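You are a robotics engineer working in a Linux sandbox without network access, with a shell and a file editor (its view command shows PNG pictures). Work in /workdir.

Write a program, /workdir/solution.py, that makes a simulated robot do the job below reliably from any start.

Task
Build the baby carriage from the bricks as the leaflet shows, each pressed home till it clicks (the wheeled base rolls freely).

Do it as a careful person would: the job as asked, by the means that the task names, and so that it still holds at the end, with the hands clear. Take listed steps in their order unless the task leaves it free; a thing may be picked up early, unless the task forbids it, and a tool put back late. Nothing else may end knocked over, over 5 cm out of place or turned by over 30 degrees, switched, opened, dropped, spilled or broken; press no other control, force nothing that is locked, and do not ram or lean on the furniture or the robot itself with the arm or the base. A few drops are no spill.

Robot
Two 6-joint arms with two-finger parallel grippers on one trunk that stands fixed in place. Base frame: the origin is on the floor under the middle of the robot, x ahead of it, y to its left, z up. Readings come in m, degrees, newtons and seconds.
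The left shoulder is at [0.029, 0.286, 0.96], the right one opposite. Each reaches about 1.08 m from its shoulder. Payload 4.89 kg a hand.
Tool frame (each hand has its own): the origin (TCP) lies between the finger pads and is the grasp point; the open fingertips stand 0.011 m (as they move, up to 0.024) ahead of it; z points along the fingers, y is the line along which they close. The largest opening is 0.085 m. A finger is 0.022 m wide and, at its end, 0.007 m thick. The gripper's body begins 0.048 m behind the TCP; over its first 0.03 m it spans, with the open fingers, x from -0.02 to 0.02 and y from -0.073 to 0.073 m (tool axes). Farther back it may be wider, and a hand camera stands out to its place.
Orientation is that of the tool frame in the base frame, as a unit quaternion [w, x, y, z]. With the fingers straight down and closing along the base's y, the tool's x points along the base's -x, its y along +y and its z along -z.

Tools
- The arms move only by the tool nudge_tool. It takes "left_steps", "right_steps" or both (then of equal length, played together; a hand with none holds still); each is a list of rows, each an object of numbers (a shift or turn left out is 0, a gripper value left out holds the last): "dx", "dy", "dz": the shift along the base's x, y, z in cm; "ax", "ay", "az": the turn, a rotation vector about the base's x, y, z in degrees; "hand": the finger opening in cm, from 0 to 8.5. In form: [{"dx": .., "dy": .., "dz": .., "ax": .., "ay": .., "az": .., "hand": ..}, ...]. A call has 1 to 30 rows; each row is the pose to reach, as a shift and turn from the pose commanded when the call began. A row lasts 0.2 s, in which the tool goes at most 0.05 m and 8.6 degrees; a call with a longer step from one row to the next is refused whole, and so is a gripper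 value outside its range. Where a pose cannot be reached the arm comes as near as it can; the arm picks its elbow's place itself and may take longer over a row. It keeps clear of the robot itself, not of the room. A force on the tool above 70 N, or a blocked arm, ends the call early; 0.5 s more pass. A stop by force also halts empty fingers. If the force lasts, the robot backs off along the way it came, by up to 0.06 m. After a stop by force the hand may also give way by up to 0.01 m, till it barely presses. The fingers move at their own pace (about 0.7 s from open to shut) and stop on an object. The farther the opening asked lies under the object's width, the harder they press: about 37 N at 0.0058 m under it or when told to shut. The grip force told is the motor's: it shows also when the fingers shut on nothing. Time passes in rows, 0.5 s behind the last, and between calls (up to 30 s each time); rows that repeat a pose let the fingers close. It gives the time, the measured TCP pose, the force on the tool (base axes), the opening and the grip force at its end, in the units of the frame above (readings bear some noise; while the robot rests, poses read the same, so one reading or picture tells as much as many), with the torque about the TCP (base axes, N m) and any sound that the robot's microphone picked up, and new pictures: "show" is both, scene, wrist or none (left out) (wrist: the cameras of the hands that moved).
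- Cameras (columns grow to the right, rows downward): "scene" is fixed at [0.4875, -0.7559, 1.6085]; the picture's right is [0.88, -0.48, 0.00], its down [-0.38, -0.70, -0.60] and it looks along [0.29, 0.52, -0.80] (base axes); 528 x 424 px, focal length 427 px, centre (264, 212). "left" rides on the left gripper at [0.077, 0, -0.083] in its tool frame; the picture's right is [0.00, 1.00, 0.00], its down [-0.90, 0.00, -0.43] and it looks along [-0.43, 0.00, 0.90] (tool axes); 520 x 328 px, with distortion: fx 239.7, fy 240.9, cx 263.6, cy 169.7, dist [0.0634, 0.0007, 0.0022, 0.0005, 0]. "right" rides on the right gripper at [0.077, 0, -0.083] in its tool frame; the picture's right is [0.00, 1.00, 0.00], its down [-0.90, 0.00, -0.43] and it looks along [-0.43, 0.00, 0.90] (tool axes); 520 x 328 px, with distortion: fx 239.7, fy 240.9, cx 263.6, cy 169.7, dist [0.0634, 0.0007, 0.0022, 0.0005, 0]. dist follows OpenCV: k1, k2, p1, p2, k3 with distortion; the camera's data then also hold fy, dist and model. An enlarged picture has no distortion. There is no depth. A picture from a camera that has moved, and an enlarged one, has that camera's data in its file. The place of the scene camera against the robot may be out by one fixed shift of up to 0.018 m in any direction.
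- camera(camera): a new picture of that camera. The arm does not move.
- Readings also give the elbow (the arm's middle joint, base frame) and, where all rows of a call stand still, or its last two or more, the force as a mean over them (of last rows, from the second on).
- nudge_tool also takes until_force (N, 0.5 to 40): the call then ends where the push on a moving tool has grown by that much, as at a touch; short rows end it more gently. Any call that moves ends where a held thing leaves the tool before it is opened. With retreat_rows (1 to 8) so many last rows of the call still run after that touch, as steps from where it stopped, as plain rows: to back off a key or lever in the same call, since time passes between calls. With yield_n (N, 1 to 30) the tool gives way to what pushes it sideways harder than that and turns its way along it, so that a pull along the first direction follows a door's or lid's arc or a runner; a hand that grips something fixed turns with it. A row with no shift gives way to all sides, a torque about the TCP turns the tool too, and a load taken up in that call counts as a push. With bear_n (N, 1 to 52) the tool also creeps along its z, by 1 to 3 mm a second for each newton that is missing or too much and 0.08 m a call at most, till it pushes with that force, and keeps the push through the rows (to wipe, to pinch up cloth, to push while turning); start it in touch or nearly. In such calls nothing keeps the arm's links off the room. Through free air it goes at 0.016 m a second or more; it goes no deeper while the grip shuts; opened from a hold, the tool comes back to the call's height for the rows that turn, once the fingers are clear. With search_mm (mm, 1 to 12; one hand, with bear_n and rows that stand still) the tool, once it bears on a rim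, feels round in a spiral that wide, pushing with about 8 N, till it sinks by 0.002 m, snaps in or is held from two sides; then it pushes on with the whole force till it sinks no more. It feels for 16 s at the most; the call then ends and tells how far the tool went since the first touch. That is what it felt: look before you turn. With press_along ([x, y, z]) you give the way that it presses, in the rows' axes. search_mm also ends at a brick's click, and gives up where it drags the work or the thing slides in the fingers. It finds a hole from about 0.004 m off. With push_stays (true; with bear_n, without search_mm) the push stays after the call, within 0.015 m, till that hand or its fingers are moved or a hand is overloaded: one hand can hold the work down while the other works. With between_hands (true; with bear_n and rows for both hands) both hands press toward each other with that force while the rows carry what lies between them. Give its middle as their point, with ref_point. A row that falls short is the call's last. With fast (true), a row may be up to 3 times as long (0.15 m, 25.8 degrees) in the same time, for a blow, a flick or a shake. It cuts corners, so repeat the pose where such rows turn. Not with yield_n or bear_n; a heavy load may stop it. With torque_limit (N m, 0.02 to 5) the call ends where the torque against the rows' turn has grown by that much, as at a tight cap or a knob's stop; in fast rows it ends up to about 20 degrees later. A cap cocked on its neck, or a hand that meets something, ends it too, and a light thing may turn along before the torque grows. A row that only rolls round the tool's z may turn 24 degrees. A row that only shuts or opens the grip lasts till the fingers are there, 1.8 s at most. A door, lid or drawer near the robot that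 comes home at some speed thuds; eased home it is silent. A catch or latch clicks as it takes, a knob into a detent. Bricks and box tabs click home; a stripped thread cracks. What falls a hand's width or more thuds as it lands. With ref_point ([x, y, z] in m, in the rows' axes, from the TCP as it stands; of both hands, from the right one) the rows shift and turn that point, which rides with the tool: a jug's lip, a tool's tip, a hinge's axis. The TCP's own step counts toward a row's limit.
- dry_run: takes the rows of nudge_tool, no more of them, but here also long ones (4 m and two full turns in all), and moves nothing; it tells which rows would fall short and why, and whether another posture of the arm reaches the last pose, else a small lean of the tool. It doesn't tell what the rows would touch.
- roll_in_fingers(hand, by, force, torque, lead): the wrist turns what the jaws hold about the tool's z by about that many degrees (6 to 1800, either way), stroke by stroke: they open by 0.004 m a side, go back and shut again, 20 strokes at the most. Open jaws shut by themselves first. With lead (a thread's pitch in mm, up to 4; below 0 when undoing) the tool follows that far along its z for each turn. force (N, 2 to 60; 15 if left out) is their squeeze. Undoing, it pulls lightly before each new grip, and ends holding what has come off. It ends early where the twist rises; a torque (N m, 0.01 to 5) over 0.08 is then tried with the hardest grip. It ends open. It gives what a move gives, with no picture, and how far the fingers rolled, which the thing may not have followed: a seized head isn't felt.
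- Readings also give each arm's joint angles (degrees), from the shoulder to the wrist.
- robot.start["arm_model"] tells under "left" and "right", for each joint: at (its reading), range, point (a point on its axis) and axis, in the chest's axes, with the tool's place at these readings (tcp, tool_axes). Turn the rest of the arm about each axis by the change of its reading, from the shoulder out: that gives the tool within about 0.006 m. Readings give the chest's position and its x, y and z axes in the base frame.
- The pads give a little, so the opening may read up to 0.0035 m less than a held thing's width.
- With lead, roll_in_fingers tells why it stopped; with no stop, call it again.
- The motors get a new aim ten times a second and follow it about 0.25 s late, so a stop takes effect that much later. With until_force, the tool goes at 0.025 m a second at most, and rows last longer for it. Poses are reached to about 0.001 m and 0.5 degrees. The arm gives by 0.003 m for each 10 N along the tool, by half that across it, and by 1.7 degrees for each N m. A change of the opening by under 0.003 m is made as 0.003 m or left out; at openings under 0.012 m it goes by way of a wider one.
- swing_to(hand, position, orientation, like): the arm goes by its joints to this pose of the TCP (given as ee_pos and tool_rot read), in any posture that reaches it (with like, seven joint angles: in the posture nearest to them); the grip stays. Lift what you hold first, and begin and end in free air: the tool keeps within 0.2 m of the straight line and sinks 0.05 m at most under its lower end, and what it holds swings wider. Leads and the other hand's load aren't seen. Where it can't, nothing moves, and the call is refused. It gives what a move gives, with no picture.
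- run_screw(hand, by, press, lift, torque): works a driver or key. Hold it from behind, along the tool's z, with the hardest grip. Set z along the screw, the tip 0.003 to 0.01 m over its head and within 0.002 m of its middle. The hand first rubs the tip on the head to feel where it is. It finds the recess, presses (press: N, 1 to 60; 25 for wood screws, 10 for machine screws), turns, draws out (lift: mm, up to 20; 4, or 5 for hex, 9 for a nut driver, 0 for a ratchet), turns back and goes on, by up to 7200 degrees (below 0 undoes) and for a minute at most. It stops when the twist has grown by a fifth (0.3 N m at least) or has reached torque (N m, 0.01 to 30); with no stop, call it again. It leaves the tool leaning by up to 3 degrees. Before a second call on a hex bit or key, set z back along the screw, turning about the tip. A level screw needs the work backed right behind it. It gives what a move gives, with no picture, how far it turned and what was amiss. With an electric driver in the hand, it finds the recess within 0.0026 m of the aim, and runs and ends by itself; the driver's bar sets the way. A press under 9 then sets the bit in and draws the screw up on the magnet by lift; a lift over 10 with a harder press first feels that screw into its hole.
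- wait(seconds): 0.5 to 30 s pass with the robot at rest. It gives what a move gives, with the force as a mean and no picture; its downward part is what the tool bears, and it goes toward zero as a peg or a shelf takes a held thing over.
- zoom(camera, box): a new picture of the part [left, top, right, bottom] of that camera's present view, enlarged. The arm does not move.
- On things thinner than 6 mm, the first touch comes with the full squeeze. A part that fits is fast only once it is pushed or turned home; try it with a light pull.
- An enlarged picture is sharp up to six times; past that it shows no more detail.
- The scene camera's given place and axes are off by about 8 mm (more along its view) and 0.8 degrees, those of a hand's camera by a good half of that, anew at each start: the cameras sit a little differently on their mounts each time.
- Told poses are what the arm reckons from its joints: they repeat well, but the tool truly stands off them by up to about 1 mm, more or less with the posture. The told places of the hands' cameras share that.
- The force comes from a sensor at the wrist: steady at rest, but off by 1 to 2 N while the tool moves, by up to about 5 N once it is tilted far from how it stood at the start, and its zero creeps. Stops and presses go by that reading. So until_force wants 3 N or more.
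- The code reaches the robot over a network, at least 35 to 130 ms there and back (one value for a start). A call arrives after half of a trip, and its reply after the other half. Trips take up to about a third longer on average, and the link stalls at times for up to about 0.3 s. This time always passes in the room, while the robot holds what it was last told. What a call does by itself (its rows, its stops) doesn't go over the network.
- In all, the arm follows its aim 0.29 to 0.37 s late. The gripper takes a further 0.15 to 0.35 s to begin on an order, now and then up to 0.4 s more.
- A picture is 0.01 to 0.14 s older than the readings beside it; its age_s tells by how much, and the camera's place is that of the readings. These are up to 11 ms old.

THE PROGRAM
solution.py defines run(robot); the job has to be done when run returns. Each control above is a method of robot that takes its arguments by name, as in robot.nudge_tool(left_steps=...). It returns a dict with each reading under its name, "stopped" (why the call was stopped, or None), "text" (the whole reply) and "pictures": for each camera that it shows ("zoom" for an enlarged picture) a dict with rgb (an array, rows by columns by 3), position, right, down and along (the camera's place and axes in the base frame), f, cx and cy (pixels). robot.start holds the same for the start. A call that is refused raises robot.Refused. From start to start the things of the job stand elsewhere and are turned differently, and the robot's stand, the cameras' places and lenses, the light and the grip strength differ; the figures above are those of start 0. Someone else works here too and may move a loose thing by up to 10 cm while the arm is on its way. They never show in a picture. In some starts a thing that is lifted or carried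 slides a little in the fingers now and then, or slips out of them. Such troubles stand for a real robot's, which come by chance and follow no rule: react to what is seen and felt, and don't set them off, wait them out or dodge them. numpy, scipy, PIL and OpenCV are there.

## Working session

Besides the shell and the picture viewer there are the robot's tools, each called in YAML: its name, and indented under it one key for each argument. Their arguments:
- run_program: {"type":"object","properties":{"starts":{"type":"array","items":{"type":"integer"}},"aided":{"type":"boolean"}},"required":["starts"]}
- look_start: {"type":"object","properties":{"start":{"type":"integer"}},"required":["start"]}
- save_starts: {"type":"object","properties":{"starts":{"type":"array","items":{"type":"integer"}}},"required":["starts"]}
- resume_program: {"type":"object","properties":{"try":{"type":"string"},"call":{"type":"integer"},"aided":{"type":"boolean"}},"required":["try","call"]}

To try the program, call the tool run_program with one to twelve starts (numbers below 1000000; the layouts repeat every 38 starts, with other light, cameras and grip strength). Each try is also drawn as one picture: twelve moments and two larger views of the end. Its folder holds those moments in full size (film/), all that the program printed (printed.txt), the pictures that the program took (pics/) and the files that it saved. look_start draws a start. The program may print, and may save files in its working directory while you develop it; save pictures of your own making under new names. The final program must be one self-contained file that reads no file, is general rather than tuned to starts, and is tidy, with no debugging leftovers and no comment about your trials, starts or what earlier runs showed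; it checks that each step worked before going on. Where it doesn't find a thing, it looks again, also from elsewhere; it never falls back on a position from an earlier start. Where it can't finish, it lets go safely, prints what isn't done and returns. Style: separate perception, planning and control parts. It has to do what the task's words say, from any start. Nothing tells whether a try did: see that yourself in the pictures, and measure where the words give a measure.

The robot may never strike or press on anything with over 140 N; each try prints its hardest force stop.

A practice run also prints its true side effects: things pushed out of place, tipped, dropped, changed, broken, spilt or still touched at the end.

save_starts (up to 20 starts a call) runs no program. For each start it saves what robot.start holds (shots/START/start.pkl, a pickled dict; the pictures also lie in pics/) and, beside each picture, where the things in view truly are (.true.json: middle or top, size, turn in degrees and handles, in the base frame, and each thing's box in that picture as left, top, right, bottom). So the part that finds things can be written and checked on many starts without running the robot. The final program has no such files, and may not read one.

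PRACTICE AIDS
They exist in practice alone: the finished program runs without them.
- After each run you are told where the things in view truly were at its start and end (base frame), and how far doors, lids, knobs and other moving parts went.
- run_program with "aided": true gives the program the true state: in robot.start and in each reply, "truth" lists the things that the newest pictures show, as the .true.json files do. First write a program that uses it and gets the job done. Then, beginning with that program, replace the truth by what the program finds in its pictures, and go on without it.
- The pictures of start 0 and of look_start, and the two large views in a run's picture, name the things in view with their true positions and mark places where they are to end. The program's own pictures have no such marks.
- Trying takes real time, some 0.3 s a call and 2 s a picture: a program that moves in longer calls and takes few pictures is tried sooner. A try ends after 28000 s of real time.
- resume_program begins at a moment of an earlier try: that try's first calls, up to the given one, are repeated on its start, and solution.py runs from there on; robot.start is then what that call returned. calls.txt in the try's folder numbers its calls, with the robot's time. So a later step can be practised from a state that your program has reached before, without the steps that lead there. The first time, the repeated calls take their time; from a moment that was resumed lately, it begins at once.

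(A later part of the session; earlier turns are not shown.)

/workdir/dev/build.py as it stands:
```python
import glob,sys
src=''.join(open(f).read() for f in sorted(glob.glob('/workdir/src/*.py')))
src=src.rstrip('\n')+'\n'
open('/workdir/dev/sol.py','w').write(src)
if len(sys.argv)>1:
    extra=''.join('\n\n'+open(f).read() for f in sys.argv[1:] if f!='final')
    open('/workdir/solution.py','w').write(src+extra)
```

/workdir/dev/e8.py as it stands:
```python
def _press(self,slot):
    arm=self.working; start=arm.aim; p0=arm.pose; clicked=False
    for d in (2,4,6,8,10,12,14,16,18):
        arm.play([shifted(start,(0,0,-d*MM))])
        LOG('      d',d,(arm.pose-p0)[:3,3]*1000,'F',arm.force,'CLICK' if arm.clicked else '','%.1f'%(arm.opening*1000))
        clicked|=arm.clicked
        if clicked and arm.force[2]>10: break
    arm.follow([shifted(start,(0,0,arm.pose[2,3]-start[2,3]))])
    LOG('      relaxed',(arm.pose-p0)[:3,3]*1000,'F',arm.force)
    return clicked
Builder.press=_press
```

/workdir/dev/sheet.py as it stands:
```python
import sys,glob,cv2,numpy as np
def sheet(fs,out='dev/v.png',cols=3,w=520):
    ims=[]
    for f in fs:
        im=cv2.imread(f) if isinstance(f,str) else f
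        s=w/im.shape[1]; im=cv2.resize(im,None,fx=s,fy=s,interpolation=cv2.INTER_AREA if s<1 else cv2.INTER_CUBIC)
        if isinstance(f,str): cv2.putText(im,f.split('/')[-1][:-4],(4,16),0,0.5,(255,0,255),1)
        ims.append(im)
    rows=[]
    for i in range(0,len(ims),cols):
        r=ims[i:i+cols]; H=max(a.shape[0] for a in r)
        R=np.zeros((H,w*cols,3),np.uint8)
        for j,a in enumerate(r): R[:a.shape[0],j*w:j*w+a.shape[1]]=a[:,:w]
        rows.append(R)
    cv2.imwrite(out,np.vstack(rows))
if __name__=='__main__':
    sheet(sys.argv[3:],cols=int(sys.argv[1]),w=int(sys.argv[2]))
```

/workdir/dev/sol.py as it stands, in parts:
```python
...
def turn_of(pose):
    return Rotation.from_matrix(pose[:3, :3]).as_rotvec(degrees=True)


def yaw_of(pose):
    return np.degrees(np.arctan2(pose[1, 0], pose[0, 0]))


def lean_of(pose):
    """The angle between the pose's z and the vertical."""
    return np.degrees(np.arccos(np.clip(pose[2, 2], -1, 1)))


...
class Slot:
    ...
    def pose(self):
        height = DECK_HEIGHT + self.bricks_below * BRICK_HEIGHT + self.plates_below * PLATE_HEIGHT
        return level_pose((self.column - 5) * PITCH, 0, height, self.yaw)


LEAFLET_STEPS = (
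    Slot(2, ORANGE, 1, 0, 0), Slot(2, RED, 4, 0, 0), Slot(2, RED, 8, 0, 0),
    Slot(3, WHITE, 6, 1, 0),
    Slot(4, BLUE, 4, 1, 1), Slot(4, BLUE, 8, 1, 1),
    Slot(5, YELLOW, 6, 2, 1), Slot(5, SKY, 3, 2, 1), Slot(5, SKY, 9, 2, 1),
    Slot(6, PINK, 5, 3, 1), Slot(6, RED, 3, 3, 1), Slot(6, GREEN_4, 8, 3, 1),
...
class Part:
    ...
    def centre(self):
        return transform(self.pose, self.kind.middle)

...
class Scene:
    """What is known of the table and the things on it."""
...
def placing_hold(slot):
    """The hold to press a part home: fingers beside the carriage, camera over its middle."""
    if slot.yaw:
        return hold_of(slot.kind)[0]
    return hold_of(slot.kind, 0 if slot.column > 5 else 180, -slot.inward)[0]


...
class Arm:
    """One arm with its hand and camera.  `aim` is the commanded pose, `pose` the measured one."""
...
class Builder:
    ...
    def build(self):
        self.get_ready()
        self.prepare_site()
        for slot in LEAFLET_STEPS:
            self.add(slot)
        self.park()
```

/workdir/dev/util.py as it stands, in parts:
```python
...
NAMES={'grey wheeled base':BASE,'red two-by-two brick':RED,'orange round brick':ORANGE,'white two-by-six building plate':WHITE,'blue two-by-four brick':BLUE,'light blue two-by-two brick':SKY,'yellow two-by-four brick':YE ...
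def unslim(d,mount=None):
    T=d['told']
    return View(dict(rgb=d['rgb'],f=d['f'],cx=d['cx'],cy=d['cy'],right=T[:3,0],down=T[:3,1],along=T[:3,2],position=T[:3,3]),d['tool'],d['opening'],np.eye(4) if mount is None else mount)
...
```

```bash
cd /workdir; cat > dev/wrap.py <<'E'
import pickle, traceback, builtins, time
np.set_printoptions(precision=2,suppress=True,linewidth=220)
NOW=[0.0,0]; VIEWS=[]; BB=[None]
def LOG(*a):
    with open('log.txt','a') as f: builtins.print('%6.1f #%d v%d'%(*NOW,len(VIEWS)-1),*a,file=f)
print=LOG
class Spy:
    def __init__(s,robot): s.robot=robot; s.start=robot.start; s.Refused=robot.Refused; s.truth=robot.start.get('truth')
    def __getattr__(s,name):
        def call(**k):
            r=getattr(s.robot,name)(**k); NOW[0]=r.get('t',NOW[0]); NOW[1]+=1; s.last=r
            if r.get('truth'): s.truth=r['truth']
            if name=='nudge_tool':
                h='left' if 'left_steps' in k else 'right'
                odd=[l[:110] for l in r['text'].split('\n') if not l.startswith(('left_','right_','chest','t:','left joints','right joints'))]
                with open('moves.txt','a') as f: builtins.print('%6.1f #%d'%tuple(NOW),h[0],len(k[h+'_steps']),np.array(list(k[h+'_steps'][-1].values())),{a:b for a,b in k.items() if 'steps' not in a} or '',r[h+'_ee_pos'],'F',r[h+'_contact_force'],'w',r[h+'_gripper_width'],r[h+'_finger_force'],odd or '',file=f)
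            return r
        return call
def p6(T): return np.r_[T[:3,3]*1000,turn_of(T)]
def _snap(b):
    sc=b.scene; c=lambda T: None if T is None else T.copy()
    return dict(table=sc.table,leaflet=c(sc.leaflet),base=c(sc.base),built=[LEAFLET_STEPS.index(s) for s in sc.built],loose=[(p.kind.name,p.pose.copy()) for p in sc.loose],ground=sc.ground,held=b.held and (b.held.kind.name,b.held.pose.copy()))
_zoom=Arm.zoom
def _z(self,box):
    v=_zoom(self,box)
    VIEWS.append(dict(call=NOW[1],side=self.side,f=v.focal,cx=v.centre[0]+.5,cy=v.centre[1]+.5,told=v.told,tool=v.tool,opening=v.opening,mount=v.mount,scene=_snap(BB[0]),truth=self.robot.truth))
    return v
Arm.zoom=_z
def _debug(self,tag,slot,error): LOG('   ',tag,slot.kind.name,p6(error),'held',p6(self.held.pose@placing_hold(slot))[[0,1,2]],'lean %.1f'%(180-lean_of(self.held.pose)),'base',self.scene.base[:2,3]*1000,'%.1f'%yaw_of(self.scene.base))
Builder.debug=_debug
def run(robot):
    b=BB[0]=Builder(Spy(robot))
    try: main(b)
    except Exception: LOG(traceback.format_exc())
    LOG('cpu %.0f'%time.process_time())
    pickle.dump(dict(views=VIEWS,mounts={s:a.mount for s,a in b.arms.items()},scene=_snap(b)),open('data.pkl','wb'))
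def main(b): b.build()
E
cat >> dev/util.py <<'E'
import glob
KINDS={k.name:k for k in NAMES.values()}
def scene_of(d):
    sc=Scene(); sc.table=d['table']; sc.leaflet=d['leaflet']; sc.base=d['base']; sc.built=[LEAFLET_STEPS[i] for i in d['built']]; sc.loose=[Part(KINDS[n],p) for n,p in d['loose']]; sc.ground=d['ground']; return sc
class Run:
    def __init__(s,name):
        s.dir=glob.glob(f'/workdir/runs/{name}*')[0]; s.D=pickle.load(open(s.dir+'/data.pkl','rb')); s.V=s.D['views']
        s.pics=sorted(glob.glob(s.dir+'/pics/*_zoom.png'),key=lambda f:int(f.split('/')[-1].split('_')[0]))[-len(s.V):]
    def view(s,k,final_mount=False):
        d=dict(s.V[k]); d['rgb']=cv2.imread(s.pics[k])[...,::-1]
        return unslim(d,s.D['mounts'][d['side']] if final_mount else d['mount'])
    def scene(s,k): return scene_of(s.V[k]['scene'])
    def held(s,k):
        h=s.V[k]['scene']['held']; return h and Part(KINDS[h[0]],h[1])
E
python3 dev/build.py dev/wrap.py dev/e8.py
```

```text
(no output)
```

run_program:
  starts: [13]
  aided: true

```text
start 13: the program ran to its end; ended at 560 s after 430 calls; force stops 0; side effects: none; picture: runs/015_start13/film.png
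truly, at the start (base frame, m): grey wheeled base middle [0.873, 0.053, 0.758], turned 76.0 degrees; red two-by-two brick middle [0.865, -0.13, 0.752], turned 121.0 degrees; red two-by-two brick middle [0.694, -0.391, 0.752], turned -164.0 degrees; orange round brick middle [0.683, 0.474, 0.752], turned -85.0 degrees; white two-by-six building plate middle [0.708, -0.134, 0.745], turned -11.0 degrees; blue two-by-four brick middle [0.615, 0.424, 0.752], turned -43.0 degrees; blue two-by-four brick middle [0.741, -0.248, 0.752], turned -42.0 degrees; light blue two-by-two brick middle [0.845, 0.509, 0.752], turned 101.0 degrees; yellow two-by-four brick middle [0.744, 0.19, 0.752], turned -34.0 degrees; light blue two-by-two brick middle [0.622, -0.242, 0.752], turned 72.0 degrees; pink two-by-two building plate middle [0.866, 0.265, 0.745], turned -151.0 degrees; red two-by-two brick middle [0.747, 0.264, 0.752], turned 84.0 degrees; light green two-by-four brick middle [0.704, 0.353, 0.752], turned 179.0 degrees; red two-by-two brick middle [0.842, -0.225, 0.752], turned 148.0 degrees; light green two-by-three brick middle [0.885, 0.344, 0.752], turned -45.0 degrees; light green two-by-two sloped brick middle [0.633, -0.411, 0.752], turned -98.0 degrees
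truly, at the end (base frame, m): grey wheeled base middle [0.761, 0.0, 0.758], turned 75.0 degrees; red two-by-two brick middle [0.865, -0.13, 0.752], turned 121.0 degrees; red two-by-two brick middle [0.773, 0.047, 0.784], turned -105.0 degrees; orange round brick middle [0.745, -0.062, 0.784], turned 165.0 degrees; white two-by-six building plate middle [0.765, 0.016, 0.797], turned 75.0 degrees; blue two-by-four brick middle [0.773, 0.047, 0.809], turned 75.0 degrees; blue two-by-four brick middle [0.757, -0.015, 0.809], turned -105.0 degrees; light blue two-by-two brick middle [0.753, -0.031, 0.829], turned -15.0 degrees; yellow two-by-four brick middle [0.765, 0.016, 0.829], turned 75.0 degrees; light blue two-by-two brick middle [0.778, 0.062, 0.829], turned 165.0 degrees; pink two-by-two building plate middle [0.796, 0.296, 0.745], turned -142.0 degrees; red two-by-two brick middle [0.757, -0.015, 0.784], turned -14.0 degrees; light green two-by-four brick middle [0.704, 0.353, 0.752], turned 179.0 degrees; red two-by-two brick middle [0.842, -0.225, 0.752], turned 148.0 degrees; light green two-by-three brick middle [0.885, 0.344, 0.752], turned -45.0 degrees; light green two-by-two sloped brick middle [0.633, -0.411, 0.752], turned -98.0 degrees
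```

```bash
cd /workdir; cut -c1-190 runs/015_start13/log.txt
```

```text
 103.8 #57 v25 moving the wheeled base
 154.6 #85 v29     line orange round brick [-1.96 -1.49  8.1  -0.23  0.22 -0.16] held [-5.98  3.16  0.7 ] lean 0.5 base [760.   -0.4] 75.1
 159.4 #90 v30     line orange round brick [-0.6   0.1   1.47 -0.02  0.34 -0.14] held [-6.14  2.96  0.69] lean 0.4 base [760.    -0.34] 75.1
 163.2 #95 v31     line orange round brick [ 0.49 -0.02 -0.01  0.05  0.12  0.35] held [-5.73  3.22  1.27] lean 0.5 base [759.97  -0.12] 75.1
 167.1 #100 v32     line orange round brick [-0.5   0.04  0.58 -0.43  0.07  0.2 ] held [-5.51  3.1   0.65] lean 0.4 base [760.02   0.09] 75.1
 172.0 #105 v32       d 2 [-0.1 -0.3 -1.2] F [-0.1 -0.5  1.6]  31.5
 172.9 #106 v32       d 4 [-0.1 -0.3 -1.6] F [-0.7 -0.1  3.8]  31.5
 173.8 #107 v32       d 6 [ 0.  -0.6 -2. ] F [-1.5  0.   7.7]  31.5
 174.7 #108 v32       d 8 [ 0.4  0.3 -4.8] F [-3.8  0.5 11.9] CLICK 31.5
 175.6 #109 v32       relaxed [ 0.1 -0.3 -4.9] F [-3.   0.5 12.2]
 196.7 #123 v34     line red 2x2 brick [-0.99 -0.37  8.81 -0.26  0.11 -0.19] held [-1.35 -1.35  0.21] lean 0.5 base [759.43  -0.57] 75.3
 201.4 #128 v35     line red 2x2 brick [ 0.38 -0.33  1.78 -0.08  0.46 -0.09] held [-1.15 -1.12  0.45] lean 0.3 base [759.6   -0.69] 75.4
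 205.6 #133 v36     line red 2x2 brick [ 0.9   0.09 -0.66  0.51 -0.27 -0.04] held [-1.23 -1.    0.22] lean 0.3 base [759.74  -0.62] 75.3
 209.4 #138 v37     line red 2x2 brick [-0.58  0.45 -0.37  0.18  0.3  -0.07] held [-1.52 -0.82  0.49] lean 0.3 base [759.7   -0.84] 75.3
 214.2 #143 v37       d 2 [ 0.3 -0.4 -1.4] F [-0.2 -0.2  1.6]  31.5
 215.1 #144 v37       d 4 [ 0.2 -0.4 -1.6] F [-0.6  0.1  4.1]  31.5
 216.3 #145 v37       d 6 [ 0.2 -0.6 -1.8] F [-1.3  0.3  7.7]  31.5
 217.2 #146 v37       d 8 [ 0.2  0.  -4.7] F [-1.4  0.6 12.4] CLICK 31.5
 218.1 #147 v37       relaxed [ 0.2  0.  -4.7] F [-1.2  0.4 12.4]
 243.8 #162 v39     line red 2x2 brick [ 1.09  0.82  8.31  0.22  0.23 -0.4 ] held [-4.09 -3.81 -0.39] lean 0.5 base [760.28  -0.91] 74.8
 245.8 #164 v40     line red 2x2 brick [ 0.34  0.24  2.07 -0.18 -0.22  0.11] held [-3.93 -3.61 -0.36] lean 0.5 base [760.27  -0.78] 74.8
 249.7 #169 v41     line red 2x2 brick [ 0.49  0.15 -0.09 -0.06 -0.07  0.29] held [-4.06 -3.98 -0.72] lean 0.5 base [760.37  -0.7 ] 74.8
 253.6 #174 v42     line red 2x2 brick [-0.15  0.62  0.34 -0.02 -0.08  0.2 ] held [-3.72 -3.8  -0.59] lean 0.5 base [760.12  -0.99] 74.8
 258.3 #179 v42       d 2 [ 0.  -0.1 -1.2] F [0.1 0.7 1.1]  31.5
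 259.2 #180 v42       d 4 [ 0.1  0.1 -1.2] F [-0.7  0.8  5.1]  31.5
 260.1 #181 v42       d 6 [ 0.   0.4 -1.2] F [-0.4  0.9 14.2]  31.5
 261.0 #182 v42       d 8 [-0.2  0.2 -1.6] F [-2.   1.4 25.8]  31.5
 261.9 #183 v42       d 10 [-0.1  0.6 -8. ] F [-2.7  2.3 28.8] CLICK 31.5
 262.8 #184 v42       relaxed [-0.4 -0.5 -8.1] F [-0.2  1.4 29. ]
 267.0 #187 v42 moving the white 2x6 plate
 304.5 #214 v46     line white 2x6 plate [ 0.99 -1.58  8.42  0.13  0.24 -0.17] held [-0.39  0.54 -0.88] lean 0.1 base [760.45  -0.27] 74.7
 308.3 #218 v47     line white 2x6 plate [-0.15  0.28  1.69  0.12  0.26 -0.23] held [-0.77  0.1  -1.31] lean 0.1 base [760.87  -0.16] 74.8
 312.2 #223 v48     line white 2x6 plate [ 0.23  0.42 -0.    0.47 -0.04 -0.18] held [-0.6  -0.04 -1.22] lean 0.1 base [760.77  -0.76] 74.7
 314.2 #226 v49     line white 2x6 plate [-0.68  0.26 -0.09 -0.03  0.29  0.26] held [-0.39  0.22 -0.93] lean 0.2 base [760.22  -1.14] 74.7
 319.0 #231 v49       d 2 [-0.1  0.2 -0.9] F [-0.2  1.3  2.6]  31.5
 319.9 #232 v49       d 4 [ 0.   0.5 -1. ] F [-0.9  1.8  6.1]  31.5
 320.8 #233 v49       d 6 [-0.1  0.4 -1.7] F [-2.7  1.4 12.5]  31.5
 321.8 #234 v49       d 8 [ 0.1  0.5 -4.8] F [-3.   1.9 19.1] CLICK 31.5
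 322.6 #235 v49       relaxed [ 0.2  0.7 -4.8] F [-1.9  1.3 17.8]
 343.5 #249 v51     line blue 2x4 brick [-1.49  1.24  7.8  -0.26  0.32 -0.35] held [ 0.83 -0.51 -0.77] lean 0.2 base [761.18   0.65] 74.9
 347.9 #254 v52     line blue 2x4 brick [ 0.46  0.36  1.32  0.37  0.06 -0.25] held [ 0.51 -0.71 -0.53] lean 0.2 base [761.02   0.27] 74.9
 351.8 #259 v53     line blue 2x4 brick [-0.27 -0.44 -0.37 -0.1  -0.11  0.28] held [ 0.38 -0.52 -0.87] lean 0.2 base [761.12   0.43] 74.8
 355.7 #264 v54     line blue 2x4 brick [-0.43 -0.58 -0.38 -0.44  0.14  0.41] held [ 0.49 -0.7  -0.9 ] lean 0.2 base [760.82   0.33] 74.9
 360.7 #269 v54       d 2 [ 0.2  0.  -0.6] F [-0.8  0.8  1.3]  31.5
 361.6 #270 v54       d 4 [ 0.2  0.3 -0.9] F [-1.5  0.8  5.3]  31.5
 362.5 #271 v54       d 6 [ 1.   0.2 -2. ] F [-0.6  0.8 11.7]  31.5
 363.4 #272 v54       d 8 [ 0.6  0.8 -5. ] F [-3.1  1.9 17.1] CLICK 31.5
 364.3 #273 v54       relaxed [ 0.5  0.6 -5.1] F [-1.2  1.2 16.9]
 388.6 #288 v56     line blue 2x4 brick [ 0.6   0.03 27.89  0.13  0.74 -0.13] held [-8.59  0.82 -0.05] lean 0.8 base [759.75  -0.04] 75.2
 392.8 #292 v57     line blue 2x4 brick [-1.8  -0.61  2.33 -0.18 -0.09  0.48] held [-8.43  1.01 -0.03] lean 0.6 base [759.84  -0.09] 75.2
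 394.8 #295 v58     line blue 2x4 brick [-0.52  0.48  0.69  0.17 -0.12  0.08] held [-8.44  0.93 -0.05] lean 0.5 base [759.4   -0.36] 75.1
 398.7 #300 v59     line blue 2x4 brick [-0.24 -0.24  0.27 -0.06 -0.23  0.11] held [-8.09  0.78 -0.4 ] lean 0.5 base [759.37  -1.25] 75.2
 399.9 #301 v59       d 2 [ 0.2  0.  -1.7] F [ 0.  -0.5 -0.2]  31.5
 400.8 #302 v59       d 4 [ 0.2 -0.1 -2. ] F [-0.8 -0.2  3.1]  31.5
 401.7 #303 v59       d 6 [ 0.2  0.1 -2.4] F [-4.3  0.9 11.2]  31.5
 402.6 #304 v59       d 8 [ 0.3 -0.5 -5.9] F [-4.2  0.7 15.2] CLICK 31.5
 403.5 #305 v59       relaxed [ 0.5  0.3 -5.6] F [-4.6  1.  15.6]
 427.1 #320 v61     line yellow 2x4 brick [ 0.41 -1.42  8.73  0.02  0.39 -0.36] held [-0.11  0.83  0.28] lean 0.4 base [759.45  -0.47] 75.2
 431.8 #325 v62     line yellow 2x4 brick [-0.37  0.11  2.28 -0.06 -0.13  0.05] held [-0.13  0.78  0.12] lean 0.2 base [759.52  -0.61] 75.2
 435.8 #330 v63     line yellow 2x4 brick [-0.56  0.23  0.31  0.08  0.67  0.06] held [-0.29  0.77  0.12] lean 0.3 base [759.47  -0.47] 75.2
 439.7 #335 v64     line yellow 2x4 brick [ 0.49  0.42 -0.12  0.3   0.23 -0.41] held [-0.1   0.72  0.4 ] lean 0.3 base [759.53  -0.45] 75.2
 444.6 #340 v64       d 2 [ 0.  -0.1 -1.4] F [-0.1 -0.3  0.5]  31.5
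 445.5 #341 v64       d 4 [ 0.  -0.2 -1.6] F [-0.5  0.   3.8]  31.5
 446.4 #342 v64       d 6 [ 0.  -1.1 -2. ] F [-2.6  0.6 10.7]  31.5
 447.5 #343 v64       d 8 [ 0.  -0.6 -2.6] F [-1.2  0.1 19.8]  31.5
 448.4 #344 v64       d 10 [-0.2 -1.  -5.8] F [-3.1  0.9 26.9] CLICK 31.5
 449.3 #345 v64       relaxed [-0.2 -1.  -5.8] F [-3.4  0.7 27.2]
 474.2 #360 v66     line light blue 2x2 brick [-0.12 -1.1  27.08  0.56  0.52  0.15] held [-1.97 -0.95  1.72] lean 0.6 base [759.53  -0.59] 75.1
 476.6 #362 v67     line light blue 2x2 brick [ 2.55  0.2   3.03  0.35 -0.39 -0.39] held [-2.13 -0.93  1.71] lean 0.3 base [759.52  -0.34] 75.0
 478.7 #365 v68     line light blue 2x2 brick [-0.48  0.05  0.82  0.14 -0.07  0.11] held [-1.27 -1.14  0.7 ] lean 0.4 base [759.54  -0.06] 75.0
 482.6 #370 v69     line light blue 2x2 brick [ 0.91  0.04  0.15  0.3  -0.09  0.12] held [-2.08 -1.41  0.82] lean 0.3 base [759.47  -0.33] 75.0
 487.6 #375 v69       d 2 [ 0.   0.  -1.8] F [-0.6 -0.2  0.3]  31.5
 488.5 #376 v69       d 4 [ 0.  -0.1 -2. ] F [-0.7  0.   3.4]  31.5
 489.9 #377 v69       d 6 [-0.1 -0.7 -3.4] F [-1.3 -0.1 10. ]  31.5
 490.8 #378 v69       d 8 [-0.1 -1.  -5.3] F [-3.6  0.7 16.2] CLICK 31.5
 491.7 #379 v69       relaxed [ 0.2 -0.3 -5.4] F [-2.1  0.3 17.1]
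 517.6 #395 v71     line light blue 2x2 brick [ 1.83  3.71 27.58 -0.08  0.35 -0.69] held [-3.97 -4.03 -1.05] lean 0.2 base [760.65   0.52] 74.8
 522.9 #400 v72     line light blue 2x2 brick [-0.28 -2.87  2.11 -0.75  0.19 -0.05] held [-4.19 -3.98 -1.16] lean 0.4 base [760.62   0.41] 74.7
 526.8 #405 v73     line light blue 2x2 brick [-0.06  1.05  0.88  1.02  0.34 -0.26] held [-3.41 -3.56 -1.84] lean 0.4 base [760.5    0.21] 74.8
 528.9 #408 v74     line light blue 2x2 brick [-0.72 -0.58 -0.55 -0.48  0.16  0.28] held [-3.95 -4.12 -1.33] lean 0.2 base [760.67   0.31] 74.8
 532.1 #411 v74       d 2 [ 0.1 -0.1 -1.4] F [0.3 1.6 0.5]  31.5
 533.0 #412 v74       d 4 [ 0.4  0.3 -1.9] F [-0.5  1.2  3.7]  31.5
 533.9 #413 v74       d 6 [ 0.5  0.9 -2.7] F [-1.1  1.6  9.3]  31.5
 534.8 #414 v74       d 8 [ 0.4  0.4 -5.5] F [-0.6  2.  13.8] CLICK 31.5
 535.7 #415 v74       relaxed [ 0.4  0.6 -5.5] F [ 0.6  1.8 14.5]
 559.6 #430 v75 Traceback (most recent call last):
  File "solution.py", line 1662, in run
    try: main(b)
         ~~~~^^^
  File "solution.py", line 1666, in main
    def main(b): b.build()
                 ~~~~~~~^^
  File "solution.py", line 1626, in build
    self.add(slot)
    ~~~~~~~~^^^^^^
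  File "solution.py", line 1615, in add
    self.fetch(slot)
    ~~~~~~~~~~^^^^^^
  File "solution.py", line 1571, in fetch
    return self.take(self.look_closely(min(grips, key=grip_cost)))
           ~~~~~~~~~^^^^^^^^^^^^^^^^^^^^^^^^^^^^^^^^^^^^^^^^^^^^^^
  File "solution.py", line 1507, in take
    raise Trouble(f"the fingers did not close on the {kind.name}")
<run_path>.Trouble: the fingers did not close on the pink 2x2 plate

 559.6 #430 v75 cpu 48
```

View /workdir/runs/015_start13/film.png

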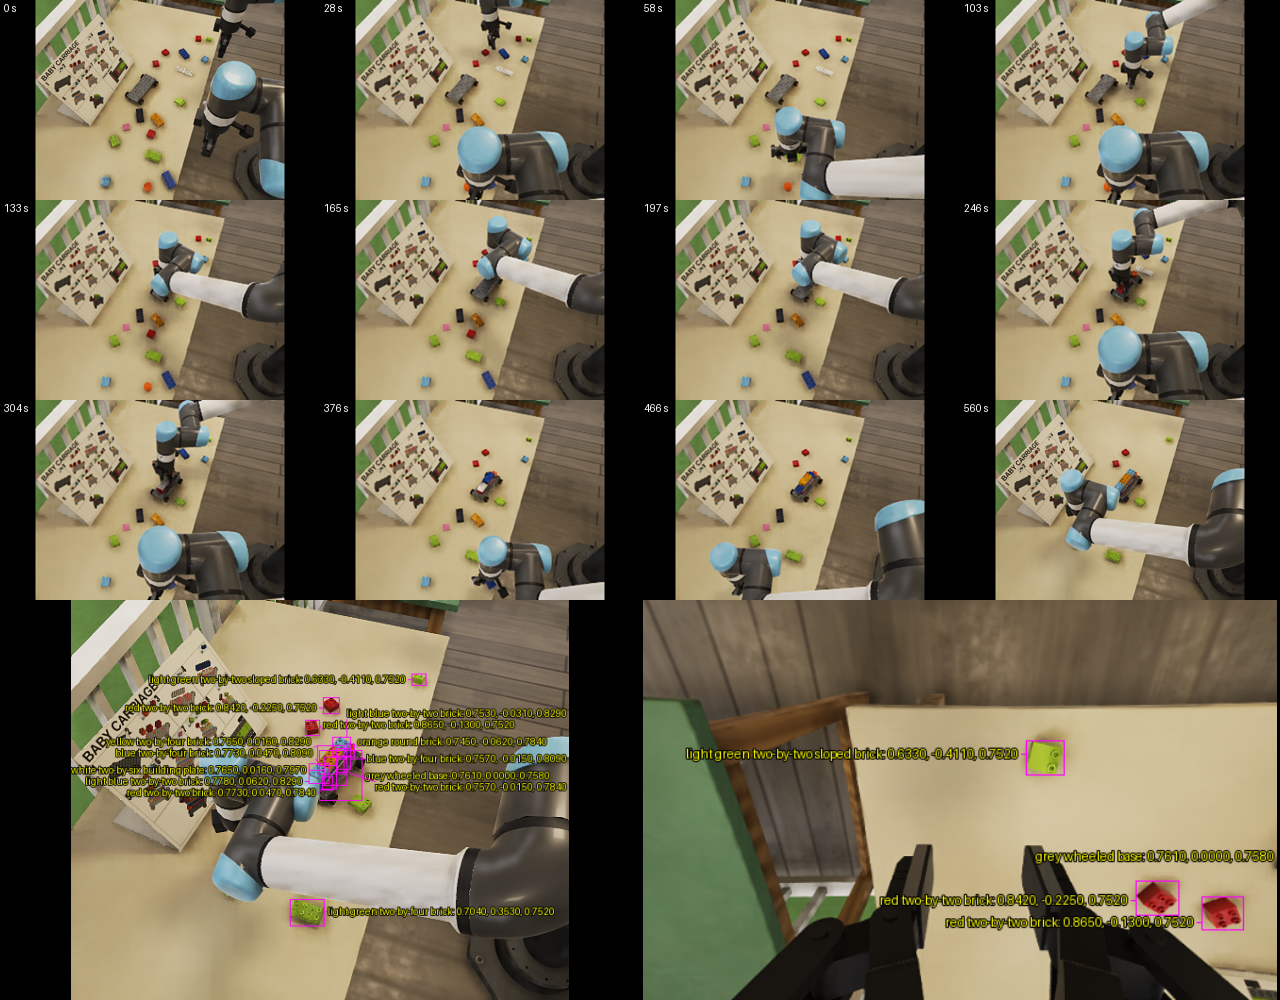

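```bash
cd /workdir; tail -14 runs/015_start13/moves.txt | cut -c1-220; python3 - <<'E'
import sys; sys.path.insert(0,'dev')
from util import *
R=Run('015')
for k in (74,75):
    t=R.V[k]['truth']; print([(x['name'],x['centre']) for x in t if 'pink' in x['name']])
ims=[R.view(k).rgb[...,::-1] for k in (75,74,69,64,49,32)]
sheet(ims,'dev/v.png',cols=3,w=520)
E
```

```text
 537.4 #416 r 1 [0.   0.   0.   0.   0.   0.   4.15]  [0.777, 0.0583, 0.8472] F [0.6, 2.2, 1.0] w 0.0415 0.0 
 538.3 #417 r 1 [0.   0.   0.   0.   0.   0.   4.15]  [0.777, 0.0583, 0.8472] F [0.1, 1.8, 0.5] w 0.0415 0.1 
 539.4 #418 r 2 [ 0.   0.   3.5  0.  -0.  -0. ]  [0.7763, 0.0581, 0.8747] F [-0.6, 1.5, -1.1] w 0.0415 0.0 
 544.3 #419 r 20 [-15.63 -55.81  12.53  -0.49  -0.37 -75.62]  [0.6194, -0.5005, 1.0] F [-0.7, 1.6, -0.7] w 0.0415 0.0 
 547.6 #420 l 13 [ 24.49 -23.57 -15.97  -0.    -0.    29.09   8.5 ]  [0.8651, 0.264, 0.841] F [-0.2, -0.3, -0.2] w 0.0853 0.0 
 549.2 #422 l 2 [-0.02  0.   -4.   -0.    0.   -0.19  4.55]  [0.8647, 0.2642, 0.7998] F [0.1, -0.3, -0.3] w 0.0452 0.0 
 550.1 #423 l 1 [0.   0.   0.   0.   0.   0.   4.55]  [0.8648, 0.2642, 0.8] F [-0.1, -0.2, -0.3] w 0.0452 0.1 
 551.0 #424 l 1 [0.   0.   0.   0.   0.   0.   4.55]  [0.8648, 0.2642, 0.8] F [-0.1, -0.2, -0.2] w 0.0452 0.1 
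 553.1 #425 l 2 [-0.  -0.  -3.5  0.  -0.  -0. ] {'until_force': 6.0} [0.8646, 0.2643, 0.7658] F [0.0, -0.2, -0.4] w 0.0452 0.1 
 555.2 #426 l 1 [0. 0. 0. 0. 0. 0. 0.]  [0.8646, 0.2643, 0.7658] F [-0.3, -0.2, -0.7] w 0.0 21.6 
 556.1 #427 l 1 [0. 0. 0. 0. 0. 0. 0.]  [0.8646, 0.2643, 0.7658] F [-0.2, -0.2, -0.6] w 0.0 21.8 
 557.6 #428 l 1 [0.   0.   0.   0.   0.   0.   4.55]  [0.8646, 0.2643, 0.7658] F [-0.2, -0.2, -0.4] w 0.046 0.1 
 558.5 #429 l 1 [0.   0.   0.   0.   0.   0.   4.55]  [0.8646, 0.2643, 0.7658] F [-0.2, -0.3, -0.3] w 0.046 0.0 
 559.6 #430 l 2 [ 0.  0.  4.  0. -0. -0.]  [0.8649, 0.264, 0.8056] F [0.1, -0.5, -0.6] w 0.046 0.1 
[('pink two-by-two building plate', [0.866, 0.265, 0.745])]
[('pink two-by-two building plate', [0.866, 0.265, 0.745])]
```

View /workdir/dev/v.png

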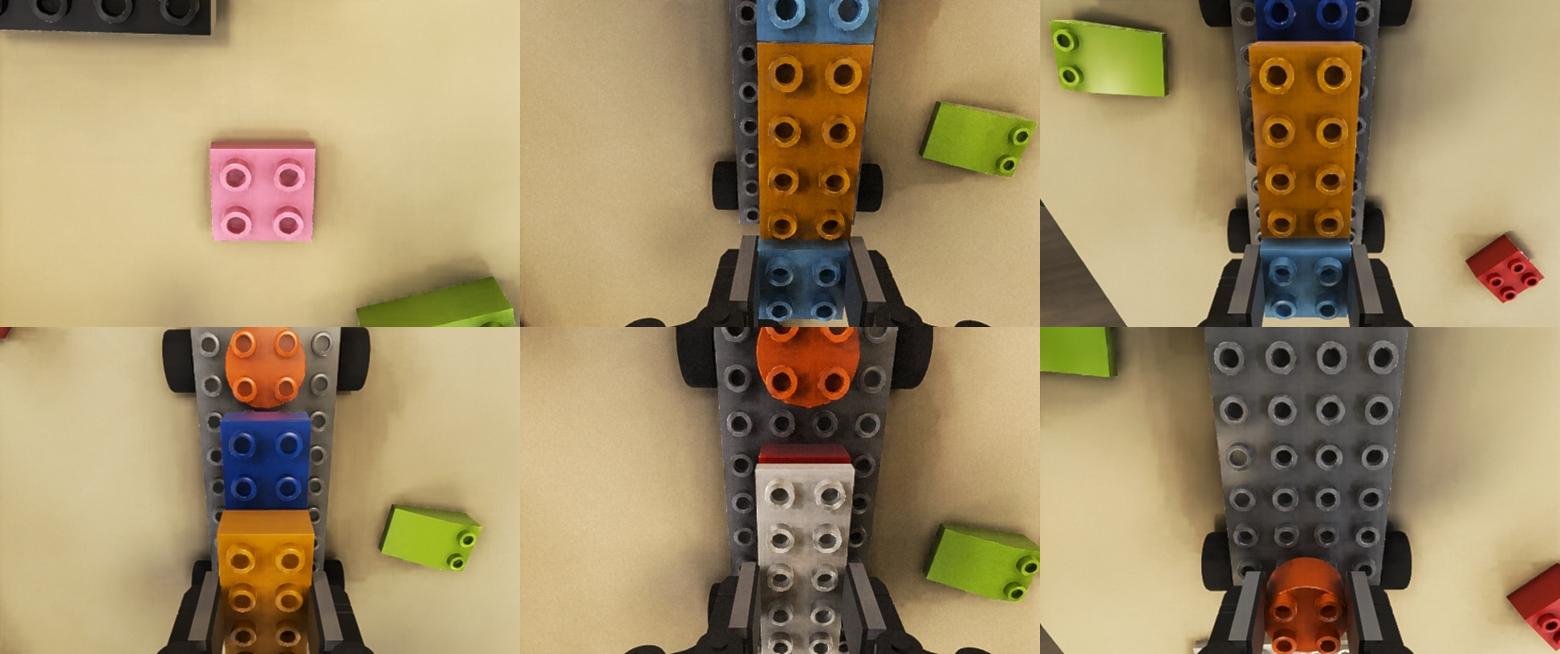

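```bash
cd /workdir; grep -h "stopped in row\|held thing" runs/0{0,1}*/printed.txt runs/0{0,1}*/*.txt 2>/dev/null | sed 's/.*\(stopped in row\)/\1/' | sed 's/[0-9]\+/N/g' | cut -c1-330 | sort | uniq -c | sort -rn | head; sed -n 170,190p runs/015_start13/moves.txt | cut -c1-200
```

```text
     21 stopped in row N (right hand): the force on the tool changed by as much as was asked; the commanded pose now lies on the row's line, as far along as the tool got"]
      2 stopped in row N (right hand): the held thing left the tool; the commanded pose is now the measured one']
      1 stopped in row N (right hand): the force on the tool changed by as much as was asked; the commanded pose now lies on the row's line, as far along as "]
      1 stopped in row N (right hand): the force on the tool changed by as much as was asked; the commanded pose now l']
      1 stopped in row N (right hand): the force on the tool changed by as much as was asked; the commanded pose now ']
      1 stopped in row N (left hand): the force on the tool changed by as much as was asked; the commanded pose now lies on the row's line, as far along as th"]
      1 stopped in row N (left hand): the force on the tool changed by as much as was asked; the commanded pose now lies on the row's line, as far along as t"]
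      1 stopped in row N (left hand): the force on the tool changed by as much as was asked; the commanded pose now li']
      1 stopped in row N (left hand): the force on the tool changed by as much as was asked; the commanded pose now l']
 308.3 #217 r 1 [-0.03 -0.   -0.06 -0.01 -0.25 -0.34]  [0.7655, 0.0147, 0.8234] F [-0.1, 1.0, -0.4] w 0.0315 28.1 
 309.5 #219 r 1 [-0.05 -0.07 -0.2   0.06  0.39 -0.09]  [0.7646, 0.0145, 0.8218] F [0.2, 0.2, -0.4] w 0.0315 27.9 
 310.4 #220 r 1 [ 0.07  0.02 -0.01 -0.03 -0.25  0.23]  [0.7656, 0.0139, 0.8217] F [-0.5, 0.5, -0.1] w 0.0315 27.8 
 311.3 #221 r 1 [-0.03  0.08  0.   -0.22  0.18 -0.34]  [0.7652, 0.0153, 0.8219] F [-0.3, 0.8, 0.0] w 0.0315 27.7 
 312.2 #222 r 1 [ 0.01 -0.06 -0.02  0.04 -0.34  0.23]  [0.7653, 0.0142, 0.8217] F [-0.2, 1.1, -0.3] w 0.0315 27.8 
 313.4 #224 r 1 [-0.05 -0.07  0.02  0.05  0.41 -0.02]  [0.7645, 0.0138, 0.8217] F [0.6, 0.9, -0.2] w 0.0315 27.7 
 314.2 #225 r 1 [ 0.06  0.07  0.    0.33 -0.15  0.18]  [0.7653, 0.0146, 0.8218] F [-0.3, 1.8, 0.1] w 0.0315 28.1 
 315.4 #227 r 1 [-0.09 -0.1   0.02 -0.16  0.09 -0.11]  [0.765, 0.0132, 0.8218] F [-0.5, 0.8, -0.2] w 0.0315 27.7 
 316.4 #228 r 1 [-0.01  0.09  0.01 -0.22 -0.05 -0.17]  [0.7646, 0.0141, 0.8216] F [-0.7, 0.7, -0.6] w 0.0315 27.3 
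 317.2 #229 r 1 [0.03 0.   0.03 0.28 0.05 0.4 ]  [0.7645, 0.0142, 0.8225] F [-1.2, 1.3, -0.3] w 0.0315 27.9 
 318.1 #230 r 1 [ 0.04 -0.01 -0.06 -0.22 -0.05 -0.17]  [0.7655, 0.0145, 0.8215] F [-0.4, 1.3, -0.2] w 0.0315 27.4 
 319.0 #231 r 1 [ 0.   0.  -0.2  0.   0.   0. ]  [0.7654, 0.0147, 0.8206] F [-0.2, 1.3, 2.6] w 0.0315 27.3 
 319.9 #232 r 1 [ 0.   0.  -0.2  0.   0.   0. ]  [0.7655, 0.015, 0.8205] F [-0.9, 1.8, 6.1] w 0.0315 27.8 
 320.8 #233 r 1 [-0.01  0.   -0.48 -0.55 -0.07 -0.1 ]  [0.7654, 0.0149, 0.8198] F [-2.7, 1.4, 12.5] w 0.0315 27.8 
 321.8 #234 r 1 [ 0.    0.01 -0.61  0.28 -0.01 -0.1 ]  [0.7656, 0.015, 0.8167] F [-3.0, 1.9, 19.1] w 0.0315 27.8 ['heard: click']
 322.6 #235 r 1 [-0.02  0.    0.    0.16  0.33  0.15]  [0.7657, 0.0152, 0.8167] F [-1.9, 1.3, 17.8] w 0.0315 28.0 
 324.4 #236 r 1 [0.   0.   0.   0.   0.   0.   4.15]  [0.7656, 0.015, 0.8167] F [-0.3, 0.8, -0.5] w 0.0415 0.1 
 325.3 #237 r 1 [0.   0.   0.   0.   0.   0.   4.15]  [0.7656, 0.015, 0.8167] F [0.0, 0.6, -0.5] w 0.0415 0.0 
 326.4 #238 r 2 [ 0.   0.   3.5  0.  -0.   0. ]  [0.7648, 0.0145, 0.8417] F [0.0, 1.2, -0.2] w 0.0415 0.0 
 330.5 #239 r 17 [  -2.34  -26.22    0.39    0.     -0.74 -117.74    8.5 ]  [0.7419, -0.2481, 0.8458] F [-1.3, 1.3, -0.8] w 0.0853 0.0 
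 332.5 #241 r 2 [-0.05 -0.02 -4.   -0.   -0.    0.09  4.55]  [0.741, -0.2482, 0.8059] F [0.1, 1.2, -0.3] w 0.0452 0.0 
```

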